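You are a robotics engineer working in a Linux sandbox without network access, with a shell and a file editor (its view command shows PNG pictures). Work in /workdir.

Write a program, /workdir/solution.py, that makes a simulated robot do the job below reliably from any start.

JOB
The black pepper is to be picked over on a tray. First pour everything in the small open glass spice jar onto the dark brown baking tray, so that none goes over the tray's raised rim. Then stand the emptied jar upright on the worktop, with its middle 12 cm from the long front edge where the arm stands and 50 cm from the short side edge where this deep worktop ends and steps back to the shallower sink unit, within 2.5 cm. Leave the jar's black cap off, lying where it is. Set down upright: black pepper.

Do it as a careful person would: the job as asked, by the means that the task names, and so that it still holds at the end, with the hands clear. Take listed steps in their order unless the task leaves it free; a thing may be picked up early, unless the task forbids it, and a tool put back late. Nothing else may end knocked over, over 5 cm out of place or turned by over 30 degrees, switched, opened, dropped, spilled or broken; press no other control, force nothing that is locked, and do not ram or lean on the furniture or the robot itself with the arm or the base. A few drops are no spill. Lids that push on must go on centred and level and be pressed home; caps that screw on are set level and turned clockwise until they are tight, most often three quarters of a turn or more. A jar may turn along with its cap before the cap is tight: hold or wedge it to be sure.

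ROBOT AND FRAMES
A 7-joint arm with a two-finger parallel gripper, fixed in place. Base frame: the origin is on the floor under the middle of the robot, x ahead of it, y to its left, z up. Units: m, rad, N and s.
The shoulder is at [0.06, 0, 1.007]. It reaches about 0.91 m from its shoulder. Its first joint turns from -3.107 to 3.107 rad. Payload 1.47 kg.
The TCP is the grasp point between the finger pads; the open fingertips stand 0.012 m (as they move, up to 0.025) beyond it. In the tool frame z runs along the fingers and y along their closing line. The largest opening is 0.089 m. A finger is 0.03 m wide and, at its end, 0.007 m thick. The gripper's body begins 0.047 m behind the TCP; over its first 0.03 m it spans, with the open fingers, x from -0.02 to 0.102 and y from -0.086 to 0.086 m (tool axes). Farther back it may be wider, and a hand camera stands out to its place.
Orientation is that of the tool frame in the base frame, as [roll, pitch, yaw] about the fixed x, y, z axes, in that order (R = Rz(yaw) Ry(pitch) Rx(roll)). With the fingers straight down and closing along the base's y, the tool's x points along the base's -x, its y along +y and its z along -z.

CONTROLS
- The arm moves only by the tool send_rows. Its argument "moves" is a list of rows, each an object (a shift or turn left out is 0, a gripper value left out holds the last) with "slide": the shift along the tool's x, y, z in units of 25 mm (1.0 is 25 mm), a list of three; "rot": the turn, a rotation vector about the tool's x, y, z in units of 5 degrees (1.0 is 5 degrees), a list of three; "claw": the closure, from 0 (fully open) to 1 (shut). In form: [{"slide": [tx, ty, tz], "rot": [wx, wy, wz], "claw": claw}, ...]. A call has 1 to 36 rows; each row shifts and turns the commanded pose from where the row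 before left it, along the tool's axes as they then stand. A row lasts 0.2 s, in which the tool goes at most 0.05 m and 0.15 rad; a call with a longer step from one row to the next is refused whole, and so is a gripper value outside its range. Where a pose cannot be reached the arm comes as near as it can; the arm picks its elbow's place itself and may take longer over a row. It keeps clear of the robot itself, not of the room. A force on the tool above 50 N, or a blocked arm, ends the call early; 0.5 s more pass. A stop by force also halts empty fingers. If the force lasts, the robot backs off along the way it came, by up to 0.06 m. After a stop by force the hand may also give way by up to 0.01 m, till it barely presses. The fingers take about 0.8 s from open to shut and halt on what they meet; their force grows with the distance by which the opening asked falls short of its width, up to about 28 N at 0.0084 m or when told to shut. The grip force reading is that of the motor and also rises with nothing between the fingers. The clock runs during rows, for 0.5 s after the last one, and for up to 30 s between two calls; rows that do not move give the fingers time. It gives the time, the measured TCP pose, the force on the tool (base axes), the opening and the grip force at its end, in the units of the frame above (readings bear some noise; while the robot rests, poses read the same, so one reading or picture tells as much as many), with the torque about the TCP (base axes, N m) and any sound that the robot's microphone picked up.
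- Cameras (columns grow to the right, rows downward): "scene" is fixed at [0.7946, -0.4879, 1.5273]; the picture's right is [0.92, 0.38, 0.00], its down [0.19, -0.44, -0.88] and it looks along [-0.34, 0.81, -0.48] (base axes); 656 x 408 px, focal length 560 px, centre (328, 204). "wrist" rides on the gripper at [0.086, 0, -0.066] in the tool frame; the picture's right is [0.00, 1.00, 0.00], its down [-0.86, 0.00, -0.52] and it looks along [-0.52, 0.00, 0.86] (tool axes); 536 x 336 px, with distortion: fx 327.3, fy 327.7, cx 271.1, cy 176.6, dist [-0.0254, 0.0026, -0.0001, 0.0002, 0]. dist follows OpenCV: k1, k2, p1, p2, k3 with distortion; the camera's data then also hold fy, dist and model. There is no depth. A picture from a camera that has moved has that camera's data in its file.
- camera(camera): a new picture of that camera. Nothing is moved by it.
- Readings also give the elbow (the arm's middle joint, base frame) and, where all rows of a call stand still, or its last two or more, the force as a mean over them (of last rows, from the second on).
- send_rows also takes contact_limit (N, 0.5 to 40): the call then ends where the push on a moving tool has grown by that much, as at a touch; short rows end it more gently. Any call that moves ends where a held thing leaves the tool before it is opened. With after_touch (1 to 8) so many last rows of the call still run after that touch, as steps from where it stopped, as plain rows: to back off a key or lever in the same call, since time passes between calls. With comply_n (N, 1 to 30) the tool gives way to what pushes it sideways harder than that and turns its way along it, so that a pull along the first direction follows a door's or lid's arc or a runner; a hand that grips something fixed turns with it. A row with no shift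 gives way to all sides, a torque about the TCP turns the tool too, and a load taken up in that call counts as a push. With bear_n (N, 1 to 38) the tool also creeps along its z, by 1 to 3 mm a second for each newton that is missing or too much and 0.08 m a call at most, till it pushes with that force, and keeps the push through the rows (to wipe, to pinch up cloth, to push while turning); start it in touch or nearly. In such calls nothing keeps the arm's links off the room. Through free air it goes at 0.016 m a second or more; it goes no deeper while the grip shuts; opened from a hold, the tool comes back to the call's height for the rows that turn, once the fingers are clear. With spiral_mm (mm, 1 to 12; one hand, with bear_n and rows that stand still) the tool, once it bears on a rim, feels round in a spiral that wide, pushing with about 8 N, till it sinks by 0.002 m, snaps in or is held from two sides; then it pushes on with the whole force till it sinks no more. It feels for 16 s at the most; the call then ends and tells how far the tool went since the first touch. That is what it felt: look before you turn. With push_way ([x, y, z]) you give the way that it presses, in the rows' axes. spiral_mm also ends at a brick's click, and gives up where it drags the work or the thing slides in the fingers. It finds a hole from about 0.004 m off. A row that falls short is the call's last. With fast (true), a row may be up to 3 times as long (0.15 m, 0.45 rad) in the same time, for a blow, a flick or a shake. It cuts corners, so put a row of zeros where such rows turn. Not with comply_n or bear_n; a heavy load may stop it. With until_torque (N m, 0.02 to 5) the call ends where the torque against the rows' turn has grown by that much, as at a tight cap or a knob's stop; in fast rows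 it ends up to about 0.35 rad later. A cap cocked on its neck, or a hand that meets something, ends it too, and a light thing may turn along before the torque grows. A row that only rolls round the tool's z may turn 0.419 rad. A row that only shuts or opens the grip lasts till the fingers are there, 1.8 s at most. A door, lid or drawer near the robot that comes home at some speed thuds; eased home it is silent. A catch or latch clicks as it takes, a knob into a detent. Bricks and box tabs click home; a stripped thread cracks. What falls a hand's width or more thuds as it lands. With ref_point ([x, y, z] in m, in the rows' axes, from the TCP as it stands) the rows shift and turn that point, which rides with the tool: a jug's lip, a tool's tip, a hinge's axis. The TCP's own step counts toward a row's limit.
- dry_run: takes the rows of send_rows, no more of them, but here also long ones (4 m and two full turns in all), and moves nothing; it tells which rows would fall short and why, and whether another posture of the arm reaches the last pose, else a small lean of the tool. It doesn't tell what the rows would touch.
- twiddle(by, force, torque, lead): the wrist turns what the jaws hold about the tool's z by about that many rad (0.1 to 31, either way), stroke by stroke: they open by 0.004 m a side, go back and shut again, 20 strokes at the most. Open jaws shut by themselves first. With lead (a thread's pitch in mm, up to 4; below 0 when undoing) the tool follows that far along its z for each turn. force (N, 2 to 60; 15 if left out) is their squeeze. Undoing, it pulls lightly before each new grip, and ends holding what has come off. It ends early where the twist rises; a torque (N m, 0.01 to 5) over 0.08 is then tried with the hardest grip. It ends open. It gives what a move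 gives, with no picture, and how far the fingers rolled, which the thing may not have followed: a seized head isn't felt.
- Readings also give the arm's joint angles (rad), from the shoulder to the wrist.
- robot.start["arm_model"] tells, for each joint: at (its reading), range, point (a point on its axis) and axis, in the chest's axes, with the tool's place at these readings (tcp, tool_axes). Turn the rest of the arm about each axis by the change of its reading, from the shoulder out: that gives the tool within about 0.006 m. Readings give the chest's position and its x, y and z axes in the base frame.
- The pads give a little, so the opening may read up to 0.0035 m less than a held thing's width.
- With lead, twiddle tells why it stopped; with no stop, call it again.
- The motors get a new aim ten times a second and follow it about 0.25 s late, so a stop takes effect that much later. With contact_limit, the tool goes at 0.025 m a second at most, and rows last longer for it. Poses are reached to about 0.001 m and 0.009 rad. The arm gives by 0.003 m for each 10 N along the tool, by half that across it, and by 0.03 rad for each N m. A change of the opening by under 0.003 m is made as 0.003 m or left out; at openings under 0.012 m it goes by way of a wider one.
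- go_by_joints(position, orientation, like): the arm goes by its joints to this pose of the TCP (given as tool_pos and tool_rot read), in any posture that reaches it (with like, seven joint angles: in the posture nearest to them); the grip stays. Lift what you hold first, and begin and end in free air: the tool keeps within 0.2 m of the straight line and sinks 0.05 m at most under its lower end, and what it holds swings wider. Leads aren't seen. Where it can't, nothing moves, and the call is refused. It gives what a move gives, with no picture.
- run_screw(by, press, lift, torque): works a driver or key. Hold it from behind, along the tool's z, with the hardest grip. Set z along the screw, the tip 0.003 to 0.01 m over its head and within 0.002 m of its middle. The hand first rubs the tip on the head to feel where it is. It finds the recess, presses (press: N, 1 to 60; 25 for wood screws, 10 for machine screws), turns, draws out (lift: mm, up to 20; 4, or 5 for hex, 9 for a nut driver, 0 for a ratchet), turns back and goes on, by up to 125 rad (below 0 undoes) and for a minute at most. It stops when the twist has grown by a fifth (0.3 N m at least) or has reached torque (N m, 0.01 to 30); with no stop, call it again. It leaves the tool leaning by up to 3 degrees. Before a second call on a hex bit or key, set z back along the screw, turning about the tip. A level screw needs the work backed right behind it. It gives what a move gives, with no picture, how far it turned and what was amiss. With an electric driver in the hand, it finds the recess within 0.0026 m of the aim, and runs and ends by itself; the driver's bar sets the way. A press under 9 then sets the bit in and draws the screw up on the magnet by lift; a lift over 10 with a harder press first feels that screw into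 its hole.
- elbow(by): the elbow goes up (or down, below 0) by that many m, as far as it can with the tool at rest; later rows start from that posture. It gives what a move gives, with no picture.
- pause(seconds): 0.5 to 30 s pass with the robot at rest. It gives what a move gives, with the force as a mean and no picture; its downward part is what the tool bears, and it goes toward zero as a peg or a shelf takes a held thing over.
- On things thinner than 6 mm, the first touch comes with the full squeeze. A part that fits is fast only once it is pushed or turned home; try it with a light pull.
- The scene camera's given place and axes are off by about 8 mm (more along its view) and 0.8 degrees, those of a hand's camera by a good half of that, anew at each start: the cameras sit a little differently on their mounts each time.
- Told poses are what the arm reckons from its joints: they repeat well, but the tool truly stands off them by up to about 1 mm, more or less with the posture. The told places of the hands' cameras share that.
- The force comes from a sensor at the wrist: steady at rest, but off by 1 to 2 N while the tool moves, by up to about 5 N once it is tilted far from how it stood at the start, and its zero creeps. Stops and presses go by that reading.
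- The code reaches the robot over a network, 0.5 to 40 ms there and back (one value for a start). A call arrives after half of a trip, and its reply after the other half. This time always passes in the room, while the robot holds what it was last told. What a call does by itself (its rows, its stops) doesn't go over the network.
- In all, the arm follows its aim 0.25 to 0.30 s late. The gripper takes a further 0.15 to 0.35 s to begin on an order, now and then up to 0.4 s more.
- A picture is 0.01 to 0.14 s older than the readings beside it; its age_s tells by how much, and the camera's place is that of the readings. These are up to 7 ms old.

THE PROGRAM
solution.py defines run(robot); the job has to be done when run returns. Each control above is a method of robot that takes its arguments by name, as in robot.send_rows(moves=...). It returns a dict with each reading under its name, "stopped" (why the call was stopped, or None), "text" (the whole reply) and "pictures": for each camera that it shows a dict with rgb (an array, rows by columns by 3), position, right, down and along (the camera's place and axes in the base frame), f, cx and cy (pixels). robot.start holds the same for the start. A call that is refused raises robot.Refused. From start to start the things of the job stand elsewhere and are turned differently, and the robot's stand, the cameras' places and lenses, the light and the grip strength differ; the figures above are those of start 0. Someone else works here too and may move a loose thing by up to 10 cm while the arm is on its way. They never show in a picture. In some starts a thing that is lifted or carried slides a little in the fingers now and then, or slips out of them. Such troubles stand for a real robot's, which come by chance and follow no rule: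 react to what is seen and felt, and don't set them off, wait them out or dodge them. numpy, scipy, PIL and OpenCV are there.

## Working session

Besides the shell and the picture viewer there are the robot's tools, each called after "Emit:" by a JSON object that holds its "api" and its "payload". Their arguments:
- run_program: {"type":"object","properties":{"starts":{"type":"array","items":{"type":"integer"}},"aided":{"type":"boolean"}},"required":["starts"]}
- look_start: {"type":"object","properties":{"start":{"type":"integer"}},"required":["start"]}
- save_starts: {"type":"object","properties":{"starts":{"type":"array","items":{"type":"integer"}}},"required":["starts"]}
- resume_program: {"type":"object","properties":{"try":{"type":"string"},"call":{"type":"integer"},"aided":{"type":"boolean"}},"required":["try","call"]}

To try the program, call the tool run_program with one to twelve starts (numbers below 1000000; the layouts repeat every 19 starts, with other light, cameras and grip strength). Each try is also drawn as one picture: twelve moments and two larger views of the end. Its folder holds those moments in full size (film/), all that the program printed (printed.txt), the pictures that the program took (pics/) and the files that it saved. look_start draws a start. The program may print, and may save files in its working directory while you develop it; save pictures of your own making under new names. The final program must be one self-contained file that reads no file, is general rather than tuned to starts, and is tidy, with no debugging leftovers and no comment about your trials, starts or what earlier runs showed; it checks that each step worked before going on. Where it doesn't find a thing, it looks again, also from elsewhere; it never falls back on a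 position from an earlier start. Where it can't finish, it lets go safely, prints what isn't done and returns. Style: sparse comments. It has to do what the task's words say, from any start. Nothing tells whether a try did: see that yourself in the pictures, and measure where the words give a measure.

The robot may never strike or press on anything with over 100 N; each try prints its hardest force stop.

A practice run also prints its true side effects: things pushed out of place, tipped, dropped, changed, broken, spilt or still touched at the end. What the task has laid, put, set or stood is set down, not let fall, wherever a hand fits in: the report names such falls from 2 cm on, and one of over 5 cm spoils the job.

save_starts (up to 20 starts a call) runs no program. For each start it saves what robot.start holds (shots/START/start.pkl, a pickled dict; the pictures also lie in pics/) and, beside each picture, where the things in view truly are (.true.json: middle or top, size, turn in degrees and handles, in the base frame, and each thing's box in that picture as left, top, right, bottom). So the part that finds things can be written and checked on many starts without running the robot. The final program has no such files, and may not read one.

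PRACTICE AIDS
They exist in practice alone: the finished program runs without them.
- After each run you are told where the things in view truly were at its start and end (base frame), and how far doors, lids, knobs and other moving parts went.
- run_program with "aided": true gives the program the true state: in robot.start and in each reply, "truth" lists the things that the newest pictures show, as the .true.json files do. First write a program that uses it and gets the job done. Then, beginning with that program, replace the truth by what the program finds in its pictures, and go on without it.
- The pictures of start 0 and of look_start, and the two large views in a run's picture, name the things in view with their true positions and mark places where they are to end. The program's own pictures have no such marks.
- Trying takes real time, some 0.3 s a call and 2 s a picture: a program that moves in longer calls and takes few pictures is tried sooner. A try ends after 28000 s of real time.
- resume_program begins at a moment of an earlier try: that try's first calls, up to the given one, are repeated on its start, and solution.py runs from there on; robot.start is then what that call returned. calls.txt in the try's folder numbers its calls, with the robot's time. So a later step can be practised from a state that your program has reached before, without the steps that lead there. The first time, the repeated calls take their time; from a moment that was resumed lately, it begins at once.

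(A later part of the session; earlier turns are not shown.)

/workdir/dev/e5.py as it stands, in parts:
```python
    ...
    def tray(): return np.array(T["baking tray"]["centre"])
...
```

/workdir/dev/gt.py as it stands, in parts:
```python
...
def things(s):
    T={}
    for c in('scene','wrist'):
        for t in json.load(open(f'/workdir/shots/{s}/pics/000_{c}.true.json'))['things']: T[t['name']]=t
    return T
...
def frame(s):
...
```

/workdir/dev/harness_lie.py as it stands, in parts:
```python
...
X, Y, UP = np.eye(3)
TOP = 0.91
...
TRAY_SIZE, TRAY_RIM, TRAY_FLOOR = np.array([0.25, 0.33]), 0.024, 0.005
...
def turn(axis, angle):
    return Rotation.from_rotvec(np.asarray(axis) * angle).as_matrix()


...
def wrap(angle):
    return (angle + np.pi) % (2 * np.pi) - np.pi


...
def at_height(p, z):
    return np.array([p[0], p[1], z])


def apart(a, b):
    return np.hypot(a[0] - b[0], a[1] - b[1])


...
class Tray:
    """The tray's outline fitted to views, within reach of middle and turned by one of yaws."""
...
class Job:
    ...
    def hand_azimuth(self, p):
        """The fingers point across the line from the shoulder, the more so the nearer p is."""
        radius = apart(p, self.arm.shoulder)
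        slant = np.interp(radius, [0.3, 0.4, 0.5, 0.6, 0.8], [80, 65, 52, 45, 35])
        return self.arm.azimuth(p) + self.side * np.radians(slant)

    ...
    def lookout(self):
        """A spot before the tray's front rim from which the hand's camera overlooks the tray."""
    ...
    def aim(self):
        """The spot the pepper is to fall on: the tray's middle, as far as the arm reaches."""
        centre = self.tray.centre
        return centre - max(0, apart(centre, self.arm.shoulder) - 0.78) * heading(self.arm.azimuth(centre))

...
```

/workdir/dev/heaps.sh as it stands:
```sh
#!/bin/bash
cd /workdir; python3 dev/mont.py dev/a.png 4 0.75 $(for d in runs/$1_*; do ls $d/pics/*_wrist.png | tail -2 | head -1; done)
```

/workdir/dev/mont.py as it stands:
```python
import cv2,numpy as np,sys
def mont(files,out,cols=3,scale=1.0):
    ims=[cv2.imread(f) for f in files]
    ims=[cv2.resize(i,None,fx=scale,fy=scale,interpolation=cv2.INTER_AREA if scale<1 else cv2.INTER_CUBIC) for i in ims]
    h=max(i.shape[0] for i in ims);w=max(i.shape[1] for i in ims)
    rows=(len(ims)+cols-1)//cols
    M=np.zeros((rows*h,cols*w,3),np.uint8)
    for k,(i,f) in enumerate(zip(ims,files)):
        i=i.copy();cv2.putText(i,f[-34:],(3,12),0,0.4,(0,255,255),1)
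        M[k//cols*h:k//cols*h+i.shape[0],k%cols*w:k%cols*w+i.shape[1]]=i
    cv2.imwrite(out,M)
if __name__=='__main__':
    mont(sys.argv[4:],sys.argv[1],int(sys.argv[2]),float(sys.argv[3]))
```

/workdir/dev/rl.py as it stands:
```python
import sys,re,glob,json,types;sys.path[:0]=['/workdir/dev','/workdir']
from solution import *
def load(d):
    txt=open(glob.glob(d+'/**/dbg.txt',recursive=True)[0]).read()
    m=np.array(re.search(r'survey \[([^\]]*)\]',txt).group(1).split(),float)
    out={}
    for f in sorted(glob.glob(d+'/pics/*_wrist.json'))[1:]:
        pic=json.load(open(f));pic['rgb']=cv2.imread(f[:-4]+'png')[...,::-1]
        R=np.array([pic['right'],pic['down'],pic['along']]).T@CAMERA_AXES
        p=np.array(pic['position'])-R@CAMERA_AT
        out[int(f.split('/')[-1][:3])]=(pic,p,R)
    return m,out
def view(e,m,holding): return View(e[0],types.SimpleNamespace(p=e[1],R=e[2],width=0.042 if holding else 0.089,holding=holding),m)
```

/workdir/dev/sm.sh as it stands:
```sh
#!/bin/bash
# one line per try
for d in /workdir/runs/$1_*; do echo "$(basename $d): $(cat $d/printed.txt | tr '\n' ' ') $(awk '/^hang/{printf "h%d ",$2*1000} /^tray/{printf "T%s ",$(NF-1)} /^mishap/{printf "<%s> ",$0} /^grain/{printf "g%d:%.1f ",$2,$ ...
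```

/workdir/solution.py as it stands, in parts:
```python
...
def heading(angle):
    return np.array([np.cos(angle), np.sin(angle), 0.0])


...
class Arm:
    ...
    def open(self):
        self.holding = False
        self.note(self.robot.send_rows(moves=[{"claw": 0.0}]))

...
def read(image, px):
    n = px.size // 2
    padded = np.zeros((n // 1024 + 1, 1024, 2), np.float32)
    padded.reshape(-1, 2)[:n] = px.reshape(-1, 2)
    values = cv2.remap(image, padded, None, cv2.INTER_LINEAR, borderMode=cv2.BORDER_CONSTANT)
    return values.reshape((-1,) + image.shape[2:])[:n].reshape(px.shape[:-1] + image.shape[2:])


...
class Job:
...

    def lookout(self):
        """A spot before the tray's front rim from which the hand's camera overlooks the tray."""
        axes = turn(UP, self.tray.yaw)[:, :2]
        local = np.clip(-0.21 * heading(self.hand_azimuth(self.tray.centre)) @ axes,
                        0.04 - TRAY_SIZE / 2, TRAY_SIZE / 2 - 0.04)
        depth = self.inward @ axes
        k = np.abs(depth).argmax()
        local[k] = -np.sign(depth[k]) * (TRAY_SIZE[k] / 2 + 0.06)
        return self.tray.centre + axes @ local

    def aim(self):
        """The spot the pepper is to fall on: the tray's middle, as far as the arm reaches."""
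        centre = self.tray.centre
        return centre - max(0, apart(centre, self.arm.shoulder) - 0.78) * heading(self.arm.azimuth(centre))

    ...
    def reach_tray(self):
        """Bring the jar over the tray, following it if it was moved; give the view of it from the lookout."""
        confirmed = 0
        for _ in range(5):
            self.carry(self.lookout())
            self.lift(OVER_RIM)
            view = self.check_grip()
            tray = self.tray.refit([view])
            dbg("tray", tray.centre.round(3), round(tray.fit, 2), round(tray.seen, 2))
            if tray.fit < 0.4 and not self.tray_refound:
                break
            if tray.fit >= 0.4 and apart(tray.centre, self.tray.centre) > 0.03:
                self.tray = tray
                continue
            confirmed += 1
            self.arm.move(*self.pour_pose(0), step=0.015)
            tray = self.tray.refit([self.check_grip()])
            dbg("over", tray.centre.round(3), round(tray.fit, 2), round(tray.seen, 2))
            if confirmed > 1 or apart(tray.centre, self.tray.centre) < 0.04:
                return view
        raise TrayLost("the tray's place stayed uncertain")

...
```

Emit:
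{"api": "run_program", "payload": {"starts": [84,85,86,87,88,89,90,91,92,93,94,95]}}

```text
start 84: the program ran to its end; ended at 86 s after 50 calls; force stops 0; side effects: none; picture: runs/016_start84/film.png
truly, at the start (base frame, m): black pepper jar middle [0.457, 0.01, 0.96], turned -108.0 degrees; baking tray middle [0.667, 0.338, 0.922], turned 134.0 degrees; front ledge top [0.948, -0.325, 0.91], turned -45.0 degrees
truly, at the end (base frame, m): black pepper jar middle [0.446, 0.144, 0.96], turned -81.0 degrees; baking tray middle [0.667, 0.338, 0.922], turned 134.0 degrees; front ledge top [0.948, -0.325, 0.91], turned -45.0 degrees; lid middle [0.297, 0.34, 0.919], turned -45.0 degrees
truly, parts that move: top pan unit pan drawer slides from 0 (shut) to 475 (open) mm: 0 at the start, 0 to 0 on the way, 0 at the end

start 85: the program ran to its end; ended at 90 s after 50 calls; force stops 0; side effects: none; picture: runs/016_start85/film.png
truly, at the start (base frame, m): black pepper jar middle [0.249, 0.318, 0.96], turned 3.0 degrees; baking tray middle [0.478, 0.488, 0.922], turned -129.0 degrees; front ledge top [0.735, -0.113, 0.91], turned -45.0 degrees; lid middle [0.085, 0.552, 0.919], turned -45.0 degrees
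truly, at the end (base frame, m): black pepper jar middle [0.237, 0.358, 0.96], turned 2.0 degrees; baking tray middle [0.478, 0.488, 0.922], turned -129.0 degrees; lid middle [0.085, 0.552, 0.919], turned -45.0 degrees; top pan unit pan drawer middle [0.268, 0.496, 0.784], slid to 0.0 (shut 0.0, open 0.475)
truly, parts that move: top pan unit pan drawer slides from 0 (shut) to 475 (open) mm: 0 at the start, 0 to 0 on the way, 0 at the end; middle pan unit pan drawer slides from 0 (shut) to 475 (open) mm: 0 at the start, 0 to 0 on the way, 0 at the end

start 86: the program ran to its end; ended at 82 s after 50 calls; force stops 0; side effects: none; picture: runs/016_start86/film.png
truly, at the start (base frame, m): black pepper jar middle [0.411, 0.367, 0.96], turned -6.0 degrees; baking tray middle [0.584, 0.488, 0.922], turned -45.0 degrees; lid middle [0.191, 0.446, 0.919], turned -45.0 degrees
truly, at the end (base frame, m): black pepper jar middle [0.34, 0.255, 0.96], turned 6.0 degrees; baking tray middle [0.584, 0.488, 0.922], turned -45.0 degrees; lid middle [0.191, 0.446, 0.919], turned -45.0 degrees; top pan unit pan drawer middle [0.374, 0.39, 0.784], slid to 0.0 (shut 0.0, open 0.475)
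truly, parts that move: top pan unit pan drawer slides from 0 (shut) to 475 (open) mm: 0 at the start, 0 to 0 on the way, 0 at the end; middle pan unit pan drawer slides from 0 (shut) to 475 (open) mm: 0 at the start, 0 to 0 on the way, 0 at the end

start 87: the program ran to its end; ended at 132 s after 85 calls; force stops 0; side effects: none; picture: runs/016_start87/film.png
truly, at the start (base frame, m): black pepper jar middle [0.374, -0.368, 0.96], turned 156.0 degrees; baking tray middle [0.523, -0.549, 0.922], turned -135.0 degrees; front ledge top [-0.184, -0.806, 0.91], turned -135.0 degrees; lid middle [0.481, -0.156, 0.919], turned -135.0 degrees
truly, at the end (base frame, m): black pepper jar middle [0.29, -0.302, 0.96], turned 135.0 degrees; baking tray middle [0.523, -0.549, 0.922], turned -135.0 degrees; front ledge top [-0.184, -0.806, 0.91], turned -135.0 degrees; lid middle [0.481, -0.156, 0.919], turned -135.0 degrees; wooden spoon middle [0.643, -0.389, 0.918], turned -43.0 degrees

start 88: the program ran to its end; ended at 106 s after 64 calls; force stops 0; side effects: none; picture: runs/016_start88/film.png
truly, at the start (base frame, m): black pepper jar middle [0.379, 0.263, 0.96], turned -144.0 degrees; baking tray middle [0.693, 0.448, 0.922], turned -37.0 degrees; front ledge top [0.948, -0.184, 0.91], turned -45.0 degrees
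truly, at the end (base frame, m): black pepper jar middle [0.446, 0.28, 0.96], turned -163.0 degrees; baking tray middle [0.693, 0.448, 0.922], turned -37.0 degrees; front ledge top [0.948, -0.184, 0.91], turned -45.0 degrees; lid middle [0.297, 0.481, 0.919], turned -45.0 degrees
truly, parts that move: top pan unit pan drawer slides from 0 (shut) to 475 (open) mm: 0 at the start, 0 to 0 on the way, 0 at the end

start 89: the program ran to its end; ended at 161 s after 82 calls; force stops 0; side effects: none; picture: runs/016_start89/film.png
truly, at the start (base frame, m): black pepper jar middle [0.267, -0.437, 0.96], turned 90.0 degrees; baking tray middle [0.676, -0.184, 0.922], turned -69.0 degrees; lid middle [0.4, 0.13, 0.919], turned -90.0 degrees; wooden spoon middle [0.68, 0.08, 0.918], turned 2.0 degrees
truly, at the end (base frame, m): black pepper jar middle [0.371, -0.105, 0.96], turned 100.0 degrees; baking tray middle [0.676, -0.184, 0.922], turned -69.0 degrees; lid middle [0.4, 0.13, 0.919], turned -90.0 degrees; top pan unit pan drawer middle [0.491, -0.039, 0.784], slid to 0.0 (shut 0.0, open 0.475); wooden spoon middle [0.68, 0.08, 0.918], turned 2.0 degrees; cereal bowl middle [0.68, 0.24, 0.944], turned -90.0 degrees
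truly, parts that move: top pan unit pan drawer slides from 0 (shut) to 475 (open) mm: 0 at the start, 0 to 0 on the way, 0 at the end
Not done: the pepper wasn't seen poured out on the tray.

start 90: the program ran to its end; ended at 91 s after 50 calls; force stops 0; side effects: none; picture: runs/016_start90/film.png
truly, at the start (base frame, m): black pepper jar middle [0.198, 0.389, 0.96], turned -10.0 degrees; baking tray middle [0.546, 0.504, 0.922], turned -49.0 degrees
truly, at the end (base frame, m): black pepper jar middle [0.234, 0.36, 0.96], turned -14.0 degrees; baking tray middle [0.546, 0.504, 0.922], turned -49.0 degrees; lid middle [0.085, 0.552, 0.919], turned -45.0 degrees

start 91: the program ran to its end; ended at 88 s after 50 calls; force stops 0; side effects: none; picture: runs/016_start91/film.png
truly, at the start (base frame, m): black pepper jar middle [0.396, 0.199, 0.96], turned -68.0 degrees; baking tray middle [0.661, 0.392, 0.922], turned -136.0 degrees; front ledge top [0.912, -0.219, 0.91], turned -45.0 degrees
truly, at the end (base frame, m): black pepper jar middle [0.41, 0.25, 0.96], turned -68.0 degrees; baking tray middle [0.661, 0.392, 0.922], turned -136.0 degrees; front ledge top [0.912, -0.219, 0.91], turned -45.0 degrees; lid middle [0.262, 0.445, 0.919], turned -45.0 degrees; top pan unit pan drawer middle [0.445, 0.39, 0.784], slid to 0.0 (shut 0.0, open 0.475)
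truly, parts that move: top pan unit pan drawer slides from 0 (shut) to 475 (open) mm: 0 at the start, 0 to 0 on the way, 0 at the end; oven mode dial turns from 0 (shut) to 270 (open) degrees: 0 at the start, 0 to 0 on the way, 0 at the end; middle pan unit pan drawer slides from 0 (shut) to 475 (open) mm: 0 at the start, 0 to 0 on the way, 0 at the end

start 92: the program ran to its end; ended at 91 s after 50 calls; force stops 0; side effects: none; picture: runs/016_start92/film.png
truly, at the start (base frame, m): black pepper jar middle [0.665, 0.156, 0.96], turned 144.0 degrees; baking tray middle [0.69, 0.523, 0.922], turned -45.0 degrees; front ledge top [0.948, -0.184, 0.91], turned -45.0 degrees; lid middle [0.297, 0.481, 0.919], turned -45.0 degrees
truly, at the end (base frame, m): black pepper jar middle [0.446, 0.29, 0.96], turned 177.0 degrees; baking tray middle [0.69, 0.523, 0.922], turned -45.0 degrees; front ledge top [0.948, -0.184, 0.91], turned -45.0 degrees; lid middle [0.297, 0.481, 0.919], turned -45.0 degrees
truly, parts that move: top pan unit pan drawer slides from 0 (shut) to 475 (open) mm: 0 at the start, 0 to 0 on the way, 0 at the end

start 93: the program ran to its end; ended at 89 s after 50 calls; force stops 0; side effects: none; picture: runs/016_start93/film.png
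truly, at the start (base frame, m): black pepper jar middle [0.416, 0.212, 0.96], turned -2.0 degrees; baking tray middle [0.766, 0.355, 0.922], turned 136.0 degrees; front ledge top [0.948, -0.254, 0.91], turned -45.0 degrees
truly, at the end (base frame, m): black pepper jar middle [0.448, 0.218, 0.96], turned -8.0 degrees; baking tray middle [0.766, 0.355, 0.922], turned 136.0 degrees; lid middle [0.297, 0.41, 0.919], turned -45.0 degrees
truly, parts that move: top pan unit pan drawer slides from 0 (shut) to 475 (open) mm: 0 at the start, 0 to 0 on the way, 0 at the end; middle pan unit pan drawer slides from 0 (shut) to 475 (open) mm: 0 at the start, 0 to 0 on the way, 0 at the end

start 94: the program ran to its end; ended at 90 s after 50 calls; force stops 0; side effects: none; picture: runs/016_start94/film.png
truly, at the start (base frame, m): black pepper jar middle [0.546, 0.043, 0.96], turned 35.0 degrees; baking tray middle [0.709, 0.414, 0.922], turned -136.0 degrees; front ledge top [0.948, -0.254, 0.91], turned -45.0 degrees
truly, at the end (base frame, m): black pepper jar middle [0.446, 0.222, 0.96], turned 68.0 degrees; baking tray middle [0.709, 0.414, 0.922], turned -136.0 degrees; front ledge top [0.948, -0.254, 0.91], turned -45.0 degrees; lid middle [0.297, 0.41, 0.919], turned -45.0 degrees
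truly, parts that move: oven mode dial turns from 0 (shut) to 270 (open) degrees: 0 at the start, 0 to 0 on the way, 0 at the end; top pan unit pan drawer slides from 0 (shut) to 475 (open) mm: 0 at the start, 0 to 0 on the way, 0 at the end

start 95: the program ran to its end; ended at 84 s after 50 calls; force stops 0; side effects: none; picture: runs/016_start95/film.png
truly, at the start (base frame, m): black pepper jar middle [0.655, 0.091, 0.96], turned -33.0 degrees; baking tray middle [0.655, 0.417, 0.922], turned -45.0 degrees; lid middle [0.262, 0.375, 0.919], turned -45.0 degrees
truly, at the end (base frame, m): black pepper jar middle [0.411, 0.186, 0.96], turned 13.0 degrees; baking tray middle [0.655, 0.417, 0.922], turned -45.0 degrees; lid middle [0.262, 0.375, 0.919], turned -45.0 degrees; top pan unit pan drawer middle [0.445, 0.319, 0.784], slid to 0.0 (shut 0.0, open 0.475)
truly, parts that move: top pan unit pan drawer slides from 0 (shut) to 475 (open) mm: 0 at the start, 0 to 0 on the way, 0 at the end; middle pan unit pan drawer slides from 0 (shut) to 475 (open) mm: 0 at the start, 0 to 0 on the way, 0 at the end
```

```bash
cd /workdir && dev/sm.sh 016; cat runs/016_start89/dbg.txt; tail -5 runs/016_start88/dbg.txt; python3 dev/mont.py dev/a.png 3 1.0 $(ls runs/016_start89/pics/*_wrist.png | tail -13 | head -6)
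```

```text
016_start84:  s0.65 s0.61 s0.63 h49 h49 T0.99 h51 o h49 h49 g180:5.2 s0.64 
016_start85:  s0.63 s0.64 s0.64 h49 h51 T0.95 h49 o h51 h51 g180:5.2 s0.63 
016_start86:  s0.58 s0.6 s0.59 h49 h49 T0.97 h47 o h47 h49 g180:6.7 s0.63 
016_start87:  s0.64 s0.62 s0.62 h51 h49 T0.97 <mishap the jar slipped out of the fingers [ 0.456 -0.506  1.02 ] 0.0327> s0.5 s0.59 s0.58 h75 h77 <mishap the jar slid down in the fingers [ 0.42  -0.33   1.033] 0.0424> s0.62 s0.58 s0.58 h49 h51 T0.96 h49 o h49 h51 g180:5.0 s0.65 
016_start88:  s0.61 s0.6 s0.56 h79 <mishap the jar slid down in the fingers [0.381 0.264 0.989] 0.0413> s0.62 s0.6 s0.54 h47 h55 T0.98 h55 o h47 h41 g180:6.9 s0.59 
016_start89: Not done: the pepper wasn't seen poured out on the tray.  s0.65 s0.6 s0.66 h51 h49 T0.78 h49 T0.77 h51 o h49 h47 
016_start90:  s0.64 s0.59 s0.64 h53 h53 T0.97 h53 o h53 h53 g180:5.7 s0.59 
016_start91:  s0.63 s0.63 s0.62 h51 h47 T0.88 h51 o h49 h47 g180:8.5 s0.64 
016_start92:  s0.58 s0.58 s0.64 h49 h51 T0.95 h49 o h49 h47 g180:9.7 s0.62 
016_start93:  s0.67 s0.66 s0.67 h47 h47 T0.92 h47 o h49 h49 g180:7.6 s0.65 
016_start94:  s0.61 s0.59 s0.58 h53 h53 T0.89 h55 o h51 h53 g180:5.2 s0.62 
016_start95:  s0.63 s0.62 s0.66 h51 h53 T0.95 h53 o h53 h53 g180:6.0 s0.62 
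survey [-0.0024 -0.0031  0.0059  0.0024  0.0033  0.0081] goal [ 0.3702 -0.1122  0.91  ] tray [ 0.676 -0.178  0.91 ] 0.91 1.0 jar [ 0.266 -0.441  0.91 ] 0.49
sight [ 0.2654 -0.4394  0.91  ] 0.65
sight [ 0.2659 -0.438   0.91  ] 0.6
sight [ 0.2652 -0.4378  0.91  ] 0.66
hang 0.051 [ 0.265 -0.438  0.989] 0.0423
hang 0.049 [ 0.434 -0.184  1.021] 0.0423
tray [ 0.681 -0.208  0.91 ] 0.78 0.2
hang 0.049 [ 0.44  -0.213  1.021] 0.0423
tray [ 0.681 -0.208  0.91 ] 0.77 0.15
hang 0.051 [ 0.658 -0.269  1.021] 0.042
over [ 0.677 -0.187  0.91 ] 0.67 0.07
hang 0.049 [ 0.658 -0.267  1.021] 0.0412
hang 0.047 [ 0.44  -0.214  1.02 ] 0.0412
grain 180 0.0 0.0
hang 0.049 [ 0.44  -0.214  1.021] 0.0412
tray [ 0.681 -0.208  0.91 ] 0.76 0.14
hang 0.049 [ 0.657 -0.269  1.021] 0.0412
over [ 0.677 -0.187  0.91 ] 0.67 0.08
hang 0.053 [ 0.658 -0.269  1.021] 0.0412
hang 0.043 [ 0.44  -0.214  1.022] 0.0412
grain 180 0.0 0.0
hang 0.043 [ 0.441 -0.214  1.021] 0.0412
tray [ 0.681 -0.208  0.91 ] 0.76 0.15
hang 0.059 [ 0.656 -0.274  1.02 ] 0.0412
over [ 0.677 -0.187  0.91 ] 0.66 0.07
hang 0.057 [ 0.66  -0.262  1.021] 0.0412
hang 0.049 [ 0.441 -0.214  1.021] 0.0412
grain 180 0.0 0.0
down [ 0.3702 -0.1122  0.9574] 0.0412
sight [ 0.3678 -0.107   0.91  ] 0.62
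hang 0.047 [0.661 0.501 1.021] 0.0413
hang 0.041 [0.609 0.23  1.021] 0.0413
grain 180 0.03714633 0.25772145
down [0.4446 0.293  0.9605] 0.0413
sight [0.4461 0.2846 0.91  ] 0.59awk: cmd. line:1: (FILENAME=/workdir/runs/016_start89/dbg.txt FNR=14) fatal: division by zero attempted
```

View /workdir/dev/a.png

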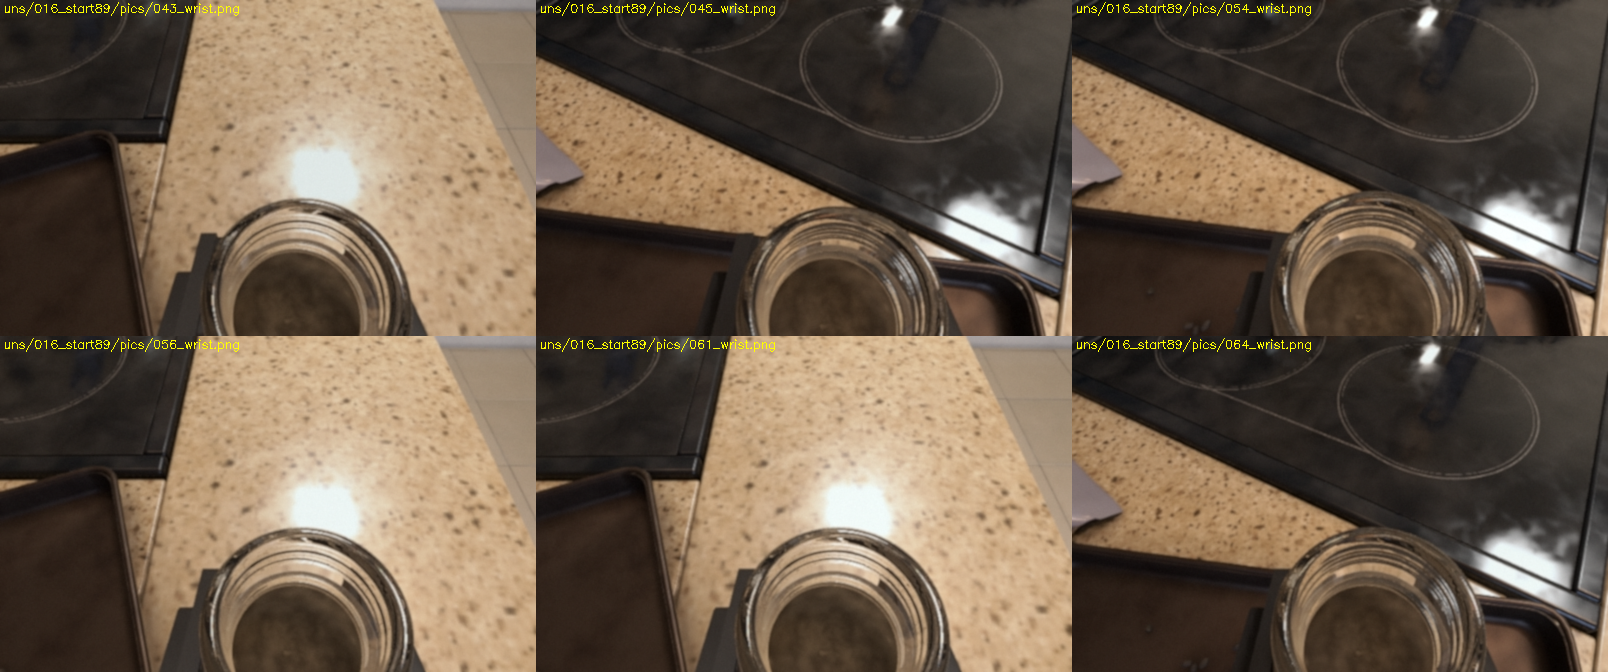

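```bash
cd /workdir && cat > dev/l2.py <<'E'
from rl import *
import gt
S=np.array([.06,0,TOP])
for s in range(19):
    c,u,v=gt.frame(s);t=gt.things(s)['baking tray'];C=at_height(t['centre'],TOP);yaw=np.radians(t['yaw'])
    J=Job.__new__(Job);J.arm=types.SimpleNamespace(shoulder=S,azimuth=lambda p:np.arctan2(p[1],p[0]-.06))
    J.tray=Tray.__new__(Tray);J.tray.centre=C;J.tray.yaw=yaw;J.inward=np.r_[v,0];g=c+.5*u+.12*v;J.side=1 if g[1]>0 else -1
    axes=turn(UP,yaw)[:,:2];depth=J.inward@axes;k=np.abs(depth).argmax()
    ang=lambda p:np.degrees(wrap(J.hand_azimuth(p)-np.arctan2(*(J.aim()-p)[1::-1])))*J.side
    out='%2d side %2d now %3.0f |'%(s,J.side,ang(J.lookout()))
    lat=axes[:,1-k]*np.sign(axes[:2,1-k]@u)*J.side
    for off in(-0.04,0,0.04):
        p=C-np.sign(depth[k])*(TRAY_SIZE[k]/2+0.06)*axes[:,k]+(TRAY_SIZE[1-k]/2+off)*lat
        out+=' (%.2f %.2f) r%.2f d%.2f %3.0f |'%((p[:2]-c)@u,(p[:2]-c)@v,apart(p,S),apart(p,J.aim()),ang(p))
    print(out)
E
cd dev && python3 l2.py
```

```text
 0 side  1 now   6 | (0.59 0.23) r0.53 d0.24   6 | (0.63 0.23) r0.55 d0.26  -8 | (0.67 0.23) r0.57 d0.28 -20 |
 1 side  1 now  -6 | (0.71 0.30) r0.61 d0.22 -17 | (0.75 0.30) r0.62 d0.25 -29 | (0.79 0.30) r0.65 d0.28 -39 |
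 2 side  1 now  -2 | (0.69 0.22) r0.61 d0.24 -10 | (0.73 0.22) r0.63 d0.26 -22 | (0.77 0.22) r0.66 d0.28 -34 |
 3 side -1 now  35 | (0.38 0.20) r0.39 d0.24  35 | (0.34 0.21) r0.40 d0.26  20 | (0.31 0.21) r0.41 d0.28   5 |
 4 side -1 now  17 | (0.42 0.23) r0.51 d0.24  17 | (0.38 0.23) r0.52 d0.26   3 | (0.34 0.23) r0.53 d0.28  -9 |
 5 side -1 now  17 | (0.42 0.24) r0.50 d0.22  17 | (0.38 0.24) r0.50 d0.25   5 | (0.34 0.24) r0.51 d0.28  -6 |
 6 side  1 now  34 | (0.59 0.19) r0.46 d0.24  34 | (0.63 0.18) r0.47 d0.26  21 | (0.67 0.17) r0.47 d0.28   8 |
 7 side  1 now  20 | (0.56 0.17) r0.54 d0.24  20 | (0.60 0.17) r0.54 d0.26   7 | (0.64 0.17) r0.55 d0.28  -5 |
 8 side  1 now  -1 | (0.60 0.18) r0.52 d0.24  -1 | (0.64 0.18) r0.54 d0.26 -14 | (0.68 0.18) r0.56 d0.28 -26 |
 9 side  1 now   3 | (0.73 0.21) r0.48 d0.22   3 | (0.77 0.22) r0.49 d0.25 -11 | (0.81 0.22) r0.51 d0.28 -23 |
10 side  1 now  18 | (0.59 0.23) r0.50 d0.24  18 | (0.63 0.23) r0.51 d0.26   5 | (0.67 0.23) r0.53 d0.28  -7 |
11 side -1 now  30 | (0.42 0.23) r0.49 d0.24  30 | (0.38 0.23) r0.49 d0.26  16 | (0.34 0.23) r0.50 d0.28   4 |
12 side  1 now  -2 | (0.68 0.20) r0.61 d0.24  -8 | (0.72 0.20) r0.63 d0.26 -20 | (0.76 0.21) r0.65 d0.28 -32 |
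13 side -1 now  89 | (0.58 0.19) r0.42 d0.24  89 | (0.54 0.17) r0.39 d0.26  81 | (0.50 0.16) r0.36 d0.28  73 |
14 side  1 now  32 | (0.69 0.21) r0.47 d0.24  32 | (0.73 0.21) r0.48 d0.26  18 | (0.77 0.21) r0.48 d0.28   6 |
15 side  1 now  -5 | (0.70 0.21) r0.58 d0.22 -14 | (0.74 0.21) r0.60 d0.25 -27 | (0.78 0.21) r0.62 d0.28 -37 |
16 side  1 now   4 | (0.59 0.23) r0.61 d0.21   4 | (0.63 0.23) r0.62 d0.23 -10 | (0.67 0.23) r0.64 d0.25 -21 |
17 side  1 now  -3 | (0.72 0.22) r0.63 d0.23 -12 | (0.76 0.22) r0.65 d0.25 -25 | (0.80 0.22) r0.67 d0.27 -36 |
18 side  1 now  -5 | (0.67 0.26) r0.63 d0.22 -17 | (0.71 0.26) r0.65 d0.25 -29 | (0.75 0.25) r0.67 d0.28 -39 |
```

```bash
cd /workdir && python3 - <<'E'
s=open('/workdir/solution.py').read()
def rep(a,b):
    global s
    assert s.count(a)==1,(s.count(a),a)
    s=s.replace(a,b)
a=s.index('    def lookout(self):');b=s.index('    def aim(self):')
s=s[:a]+'''    def lookout(self):
        """A spot just outside the rim, as far to the front as lets the hand's camera face the tray."""
        for bearing in np.radians(np.arange(0, 61, 3)):
            toward = turn(UP, self.side * bearing) @ self.inward
            local = np.abs(turn(UP, -self.tray.yaw) @ toward)[:2] + 1e-6
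            spot = self.tray.centre - ((TRAY_SIZE / 2 + 0.06) / local).min() * toward
            if heading(self.hand_azimuth(spot)) @ toward > np.cos(np.radians(20)):
                break
        return spot

'''+s[b:]
rep('''            if tray.fit < 0.4 and not self.tray_refound:
                break
            if tray.fit >= 0.4 and apart(tray.centre, self.tray.centre) > 0.03:
''','''            clear = tray.fit > 0.5 and tray.seen > 0.25
            if not clear and not self.tray_refound:
                break
            if clear and apart(tray.centre, self.tray.centre) > 0.03:
''')
open('/workdir/solution.py','w').write(s)
E
sed -i 's/\$4\/\$3/$4\/($3+1e-9)/' dev/sm.sh
cd dev && sed -i "s/out='%2d side %2d now %3.0f |'%(s,J.side,ang(J.lookout()))/p=J.lookout();print('%2d side %2d ang %3.0f (%.2f %.2f) r%.2f d%.2f'%(s,J.side,ang(p),(p[:2]-c)@u,(p[:2]-c)@v,apart(p,S),apart(p,J.aim())));continue/" l2.py && python3 l2.py
```

```text
 0 side  1 ang  19 (0.56 0.23) r0.52 d0.23
 1 side  1 ang  18 (0.62 0.29) r0.57 d0.19
 2 side  1 ang  16 (0.62 0.21) r0.57 d0.23
 3 side -1 ang  20 (0.35 0.21) r0.40 d0.26
 4 side -1 ang  16 (0.42 0.23) r0.51 d0.24
 5 side -1 ang  16 (0.42 0.24) r0.50 d0.23
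 6 side  1 ang  19 (0.64 0.18) r0.47 d0.26
 7 side  1 ang  20 (0.57 0.17) r0.54 d0.24
 8 side  1 ang  16 (0.56 0.18) r0.50 d0.23
 9 side  1 ang  20 (0.68 0.21) r0.47 d0.20
10 side  1 ang  18 (0.59 0.23) r0.50 d0.24
11 side -1 ang  20 (0.39 0.23) r0.49 d0.25
12 side  1 ang  17 (0.61 0.19) r0.57 d0.23
13 side -1 ang  15 (0.43 0.28) r0.47 d0.20
14 side  1 ang  15 (0.74 0.21) r0.48 d0.26
15 side  1 ang  17 (0.62 0.21) r0.55 d0.19
16 side  1 ang  13 (0.57 0.23) r0.61 d0.20
17 side  1 ang  16 (0.64 0.22) r0.59 d0.22
18 side  1 ang  17 (0.58 0.26) r0.60 d0.19
```

Emit:
{"api": "run_program", "payload": {"starts": [96,98,99,100,101,102,104,105,106,108,109,110]}}

```text
start 96: the program ran to its end; ended at 92 s after 57 calls; force stops 0; side effects: none; picture: runs/017_start96/film.png
truly, at the start (base frame, m): black pepper jar middle [0.482, 0.49, 0.96], turned -155.0 degrees; baking tray middle [0.191, 0.726, 0.922], turned -88.0 degrees; front ledge top [0.8, 0.39, 0.91], turned 0.0 degrees
truly, at the end (base frame, m): black pepper jar middle [0.108, 0.369, 0.96], turned -95.0 degrees; baking tray middle [0.191, 0.726, 0.922], turned -88.0 degrees; front ledge top [0.8, 0.39, 0.91], turned 0.0 degrees; lid middle [-0.13, 0.4, 0.919], turned 0.0 degrees

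start 98: the program ran to its end; ended at 93 s after 50 calls; force stops 0; side effects: none; picture: runs/017_start98/film.png
truly, at the start (base frame, m): black pepper jar middle [0.413, -0.23, 0.96], turned -135.0 degrees; baking tray middle [0.655, -0.117, 0.922], turned -100.0 degrees; front ledge top [0.39, -0.8, 0.91], turned -90.0 degrees
truly, at the end (base frame, m): black pepper jar middle [0.37, -0.107, 0.96], turned -136.0 degrees; baking tray middle [0.655, -0.117, 0.922], turned -100.0 degrees; front ledge top [0.39, -0.8, 0.91], turned -90.0 degrees; lid middle [0.4, 0.13, 0.919], turned -90.0 degrees; wooden spoon middle [0.68, 0.08, 0.918], turned 2.0 degrees; cereal bowl middle [0.68, 0.24, 0.944], turned -90.0 degrees

start 99: the program ran to its end; ended at 104 s after 65 calls; force stops 0; side effects: none; picture: runs/017_start99/film.png
truly, at the start (base frame, m): black pepper jar middle [0.303, -0.325, 0.96], turned -146.0 degrees; baking tray middle [0.594, -0.478, 0.922], turned -135.0 degrees; front ledge top [-0.113, -0.735, 0.91], turned -135.0 degrees
truly, at the end (base frame, m): black pepper jar middle [0.361, -0.234, 0.96], turned -121.0 degrees; baking tray middle [0.594, -0.478, 0.922], turned -135.0 degrees; lid middle [0.552, -0.085, 0.919], turned -135.0 degrees; top pan unit pan drawer middle [0.496, -0.268, 0.784], slid to 0.0 (shut 0.0, open 0.475)
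truly, parts that move: top pan unit pan drawer slides from 0 (shut) to 475 (open) mm: 0 at the start, 0 to 0 on the way, 0 at the end; oven mode dial turns from 0 (shut) to 270 (open) degrees: 0 at the start, 0 to 0 on the way, 0 at the end; middle pan unit pan drawer slides from 0 (shut) to 475 (open) mm: 0 at the start, 0 to 0 on the way, 0 at the end

start 100: the program ran to its end; ended at 87 s after 50 calls; force stops 0; side effects: none; picture: runs/017_start100/film.png
truly, at the start (base frame, m): black pepper jar middle [0.276, -0.469, 0.96], turned -83.0 degrees; baking tray middle [0.48, -0.551, 0.922], turned 137.0 degrees; lid middle [0.481, -0.155, 0.919], turned -135.0 degrees
truly, at the end (base frame, m): black pepper jar middle [0.292, -0.303, 0.96], turned -87.0 degrees; baking tray middle [0.48, -0.551, 0.922], turned 137.0 degrees; lid middle [0.481, -0.155, 0.919], turned -135.0 degrees; top pan unit pan drawer middle [0.425, -0.339, 0.784], slid to 0.0 (shut 0.0, open 0.475); wooden spoon middle [0.644, -0.389, 0.918], turned -43.0 degrees
truly, parts that move: top pan unit pan drawer slides from 0 (shut) to 475 (open) mm: 0 at the start, 0 to 0 on the way, 0 at the end; middle pan unit pan drawer slides from 0 (shut) to 475 (open) mm: 0 at the start, 0 to 0 on the way, 0 at the end

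start 101: the program ran to its end; ended at 82 s after 50 calls; force stops 0; side effects: none; picture: runs/017_start101/film.png
truly, at the start (base frame, m): black pepper jar middle [0.413, 0.217, 0.96], turned -11.0 degrees; baking tray middle [0.598, 0.433, 0.922], turned 123.0 degrees
truly, at the end (base frame, m): black pepper jar middle [0.339, 0.256, 0.96], turned 5.0 degrees; baking tray middle [0.598, 0.433, 0.922], turned 123.0 degrees; lid middle [0.191, 0.446, 0.919], turned -45.0 degrees; top pan unit pan drawer middle [0.374, 0.39, 0.784], slid to 0.0 (shut 0.0, open 0.475)
truly, parts that move: top pan unit pan drawer slides from 0 (shut) to 475 (open) mm: 0 at the start, 0 to 0 on the way, 0 at the end; middle pan unit pan drawer slides from 0 (shut) to 475 (open) mm: 0 at the start, 0 to 0 on the way, 0 at the end

start 102: the program ran to its end; ended at 94 s after 50 calls; force stops 0; side effects: none; picture: runs/017_start102/film.png
truly, at the start (base frame, m): black pepper jar middle [0.684, 0.054, 0.96], turned 159.0 degrees; baking tray middle [0.592, 0.537, 0.922], turned -45.0 degrees; front ledge top [0.912, -0.148, 0.91], turned -45.0 degrees; lid middle [0.261, 0.516, 0.919], turned -45.0 degrees
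truly, at the end (base frame, m): black pepper jar middle [0.412, 0.326, 0.96], turned -157.0 degrees; baking tray middle [0.592, 0.537, 0.922], turned -45.0 degrees; front ledge top [0.912, -0.148, 0.91], turned -45.0 degrees; lid middle [0.261, 0.516, 0.919], turned -45.0 degrees
truly, parts that move: oven mode dial turns from 0 (shut) to 270 (open) degrees: 0 at the start, 0 to 0 on the way, 0 at the end

start 104: the program ran to its end; ended at 90 s after 50 calls; force stops 0; side effects: none; picture: runs/017_start104/film.png
truly, at the start (base frame, m): black pepper jar middle [0.249, 0.318, 0.96], turned 3.0 degrees; baking tray middle [0.478, 0.488, 0.922], turned -129.0 degrees; lid middle [0.085, 0.552, 0.919], turned -45.0 degrees
truly, at the end (base frame, m): black pepper jar middle [0.236, 0.358, 0.96], turned -6.0 degrees; baking tray middle [0.478, 0.488, 0.922], turned -129.0 degrees; lid middle [0.085, 0.552, 0.919], turned -45.0 degrees

start 105: the program ran to its end; ended at 90 s after 50 calls; force stops 0; side effects: none; picture: runs/017_start105/film.png
truly, at the start (base frame, m): black pepper jar middle [0.411, 0.367, 0.96], turned -6.0 degrees; baking tray middle [0.584, 0.488, 0.922], turned -45.0 degrees; lid middle [0.191, 0.446, 0.919], turned -45.0 degrees
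truly, at the end (base frame, m): black pepper jar middle [0.341, 0.253, 0.96], turned 6.0 degrees; baking tray middle [0.584, 0.488, 0.922], turned -45.0 degrees; lid middle [0.191, 0.446, 0.919], turned -45.0 degrees

start 106: the program ran to its end; ended at 93 s after 64 calls; force stops 0; side effects: none; picture: runs/017_start106/film.png
truly, at the start (base frame, m): black pepper jar middle [0.374, -0.368, 0.96], turned 156.0 degrees; baking tray middle [0.523, -0.549, 0.922], turned -135.0 degrees
truly, at the end (base frame, m): black pepper jar middle [0.292, -0.3, 0.96], turned 134.0 degrees; baking tray middle [0.523, -0.549, 0.922], turned -135.0 degrees; front ledge top [-0.184, -0.806, 0.91], turned -135.0 degrees; top pan unit pan drawer middle [0.425, -0.339, 0.784], slid to 0.0 (shut 0.0, open 0.475); wooden spoon middle [0.644, -0.389, 0.918], turned -43.0 degrees
truly, parts that move: top pan unit pan drawer slides from 0 (shut) to 475 (open) mm: 0 at the start, 0 to 0 on the way, 0 at the end; middle pan unit pan drawer slides from 0 (shut) to 475 (open) mm: 0 at the start, 0 to 0 on the way, 0 at the end

start 108: the program ran to its end; ended at 94 s after 50 calls; force stops 0; side effects: none; picture: runs/017_start108/film.png
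truly, at the start (base frame, m): black pepper jar middle [0.267, -0.437, 0.96], turned 90.0 degrees; baking tray middle [0.676, -0.184, 0.922], turned -69.0 degrees
truly, at the end (base frame, m): black pepper jar middle [0.372, -0.096, 0.96], turned 103.0 degrees; baking tray middle [0.676, -0.184, 0.922], turned -69.0 degrees; lid middle [0.4, 0.13, 0.919], turned -90.0 degrees; top pan unit pan drawer middle [0.491, -0.039, 0.784], slid to 0.0 (shut 0.0, open 0.475); wooden spoon middle [0.68, 0.08, 0.918], turned 2.0 degrees; cereal bowl middle [0.68, 0.24, 0.944], turned -90.0 degrees
truly, parts that move: top pan unit pan drawer slides from 0 (shut) to 475 (open) mm: 0 at the start, 0 to 0 on the way, 0 at the end; middle pan unit pan drawer slides from 0 (shut) to 475 (open) mm: 0 at the start, 0 to 0 on the way, 0 at the end

start 109: the program ran to its end; ended at 88 s after 50 calls; force stops 0; side effects: none; picture: runs/017_start109/film.png
truly, at the start (base frame, m): black pepper jar middle [0.198, 0.389, 0.96], turned -10.0 degrees; baking tray middle [0.546, 0.504, 0.922], turned -49.0 degrees; front ledge top [0.735, -0.113, 0.91], turned -45.0 degrees; oven mode dial middle [0.482, -0.055, 0.818], turned to 0.0 degrees (shut 0.0, open 270.0)
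truly, at the end (base frame, m): black pepper jar middle [0.235, 0.357, 0.96], turned -5.0 degrees; baking tray middle [0.546, 0.504, 0.922], turned -49.0 degrees; front ledge top [0.735, -0.113, 0.91], turned -45.0 degrees; lid middle [0.085, 0.552, 0.919], turned -45.0 degrees; top pan unit pan drawer middle [0.268, 0.496, 0.784], slid to 0.0 (shut 0.0, open 0.475)
truly, parts that move: oven mode dial turns from 0 (shut) to 270 (open) degrees: 0 at the start, 0 to 0 on the way, 0 at the end; top pan unit pan drawer slides from 0 (shut) to 475 (open) mm: 0 at the start, 0 to 0 on the way, 0 at the end; middle pan unit pan drawer slides from 0 (shut) to 475 (open) mm: 0 at the start, 0 to 0 on the way, 0 at the end

start 110: the program ran to its end; ended at 197 s after 120 calls; force stops 0; side effects: none; picture: runs/017_start110/film.png
truly, at the start (base frame, m): black pepper jar middle [0.396, 0.2, 0.96], turned -68.0 degrees; baking tray middle [0.661, 0.393, 0.922], turned -136.0 degrees; front ledge top [0.912, -0.219, 0.91], turned -45.0 degrees
truly, at the end (base frame, m): black pepper jar middle [0.41, 0.254, 0.96], turned 111.0 degrees; baking tray middle [0.661, 0.393, 0.922], turned -136.0 degrees; front ledge top [0.912, -0.219, 0.91], turned -45.0 degrees; lid middle [0.261, 0.446, 0.919], turned -45.0 degrees
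truly, parts that move: top pan unit pan drawer slides from 0 (shut) to 475 (open) mm: 0 at the start, 0 to 0 on the way, 0 at the end; oven mode dial turns from 0 (shut) to 270 (open) degrees: 0 at the start, 0 to 0 on the way, 0 at the end; middle pan unit pan drawer slides from 0 (shut) to 475 (open) mm: 0 at the start, 0 to 0 on the way, 0 at the end
```

```bash
cd /workdir && dev/sm.sh 017; grep -h "^tray" runs/017_*/dbg.txt | awk '{printf "%s ",$NF}'; dev/heaps.sh 017
```

```text
017_start100:  s0.62 s0.61 s0.64 h49 h49 T0.95 h49 o h49 h49 g180:8.0 s0.58 
017_start101:  s0.65 s0.64 s0.6 h47 h45 T0.97 h45 o h45 h47 g180:6.8 s0.66 
017_start102:  s0.6 s0.61 s0.6 h51 h51 T0.97 h49 o h49 h51 g180:7.7 s0.61 
017_start104:  s0.6 s0.63 s0.63 h49 h51 T0.98 h51 o h49 h59 g180:6.6 s0.62 
017_start105:  s0.55 s0.58 s0.6 h51 h49 T0.96 h49 o h47 h51 g180:7.8 s0.62 
017_start106:  s0.63 s0.63 s0.62 h49 h49 T1.0 h51 o h47 h47 g180:6.8 s0.6 
017_start108:  s0.63 s0.6 s0.61 h49 h51 T0.9 h51 o h51 h51 g180:7.3 s0.63 
017_start109:  s0.64 s0.62 s0.65 h51 h51 T0.95 h51 o h51 h55 g180:8.6 s0.63 
017_start110:  s0.61 s0.62 s0.63 h51 h85 <mishap the jar slid down in the fingers [0.561 0.24  1.021] 0.0422> s0.62 s0.56 s0.58 h81 <mishap the jar slid down in the fingers [0.556 0.241 0.99 ] 0.0411> s0.63 s0.52 s0.57 h49 h51 T0.94 <mishap the jar slipped out of the fingers [0.586 0.315 1.027] 0.0241> s0.22 S0.2 s0.53 s0.57 s0.62 h51 h51 T0.94 h49 o h37 h35 g180:9.3 s0.64 
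017_start96:  s0.57 s0.63 s0.56 h53 h53 T0.95 h53 o h53 h53 g180:7.4 s0.62 
017_start98:  s0.63 s0.61 s0.63 h47 h47 T0.98 h51 o h47 h49 g180:7.8 s0.59 
017_start99:  s0.64 s0.64 s0.65 h75 <mishap the jar slid down in the fingers [ 0.306 -0.322  0.989] 0.0427> s0.64 s0.64 s0.67 h53 h55 T0.97 h55 o h53 h53 g180:6.7 s0.64 
0.72 0.79 0.79 0.84 0.8 0.8 0.84 0.78 0.85 0.85 0.87 0.78 0.81 
```

```bash
cd /workdir && cat runs/017_start110/dbg.txt; cat runs/017_start108/dbg.txt; sed -n 24,36p runs/017_start106/calls.txt | tr '\n' ';'
```

```text
survey [-0.003  -0.0033  0.0081  0.0029 -0.0035  0.0012] goal [0.4098 0.2562 0.91  ] tray [0.664 0.398 0.91 ] 0.98 0.96 jar [0.397 0.198 0.91 ] 0.66
sight [0.3955 0.2009 0.91  ] 0.61
sight [0.396  0.2005 0.91  ] 0.62
sight [0.3983 0.1991 0.91  ] 0.63
hang 0.051 [0.398 0.199 0.99 ] 0.0411
hang 0.085 [0.561 0.24  1.021] 0.0422
mishap the jar slid down in the fingers [0.561 0.24  1.021] 0.0422
down [0.5598 0.2405 0.9896] 0.0422
sight [0.5551 0.2418 0.91  ] 0.62
sight [0.5547 0.2419 0.91  ] 0.56
sight [0.5556 0.2412 0.91  ] 0.58
hang 0.081 [0.556 0.241 0.99 ] 0.0411
mishap the jar slid down in the fingers [0.556 0.241 0.99 ] 0.0411
down [0.5555 0.2412 0.9895] 0.0411
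sight [0.5575 0.2485 0.91  ] 0.63
sight [0.5564 0.2474 0.91  ] 0.52
sight [0.5594 0.2467 0.91  ] 0.57
hang 0.049 [0.558 0.246 0.989] 0.0411
hang 0.051 [0.56  0.24  1.021] 0.0411
tray [0.662 0.401 0.91 ] 0.94 0.85
mishap the jar slipped out of the fingers [0.586 0.315 1.027] 0.0241
down [0.5859 0.315  1.0272] 0.0241
sight [0.5251 0.2085 0.915 ] 0.22
search [0.655 0.245 0.91 ] 0.2
lying [0.56  0.265 0.931] 226 0.5
lying [0.561 0.264 0.931] 224 0.51
down [0.5603 0.2406 0.971 ] 0.0411
sight [0.5646 0.2532 0.91  ] 0.53
sight [0.5663 0.2521 0.91  ] 0.57
sight [0.5663 0.2514 0.91  ] 0.62
hang 0.051 [0.566 0.251 0.989] 0.0411
hang 0.051 [0.56  0.241 1.021] 0.0411
tray [0.662 0.401 0.91 ] 0.94 0.85
hang 0.049 [0.628 0.452 1.021] 0.0411
over [0.664 0.398 0.91 ] 0.71 0.1
hang 0.037 [0.629 0.454 1.021] 0.0411
hang 0.035 [0.558 0.24  1.022] 0.0411
grain 180 0.025045184 0.23393592
down [0.4098 0.2563 0.9491] 0.0411
sight [0.412  0.2539 0.91  ] 0.64
survey [ 0.0012  0.0016  0.0017 -0.004   0.0003  0.0053] goal [ 0.3706 -0.1013  0.91  ] tray [ 0.671 -0.178  0.91 ] 0.9 0.95 jar [ 0.265 -0.438  0.91 ] 0.6
sight [ 0.2641 -0.4376  0.91  ] 0.63
sight [ 0.2653 -0.4378  0.91  ] 0.6
sight [ 0.2655 -0.4376  0.91  ] 0.61
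hang 0.049 [ 0.266 -0.438  0.988] 0.0427
hang 0.051 [ 0.518 -0.037  1.022] 0.0425
tray [ 0.664 -0.168  0.91 ] 0.9 0.84
hang 0.051 [ 0.649 -0.238  1.019] 0.0425
over [ 0.671 -0.178  0.91 ] 0.65 0.13
hang 0.051 [ 0.649 -0.238  1.021] 0.0413
hang 0.051 [ 0.515 -0.038  1.02 ] 0.0413
grain 180 0.030688664 0.22511633
down [ 0.3709 -0.1013  0.9606] 0.0413
sight [ 0.3715 -0.0984  0.91  ] 0.63
24 20.3 s camera;25 22.1 s go_by_joints;26 22.1 s camera;27 28.4 s send_rows;28 31.3 s go_by_joints;29 31.3 s camera;30 33.0 s send_rows;31 33.0 s camera;32 34.6 s send_rows;33 34.6 s camera;34 37.2 s send_rows;35 39.6 s send_rows;36 40.9 s send_rows;
```

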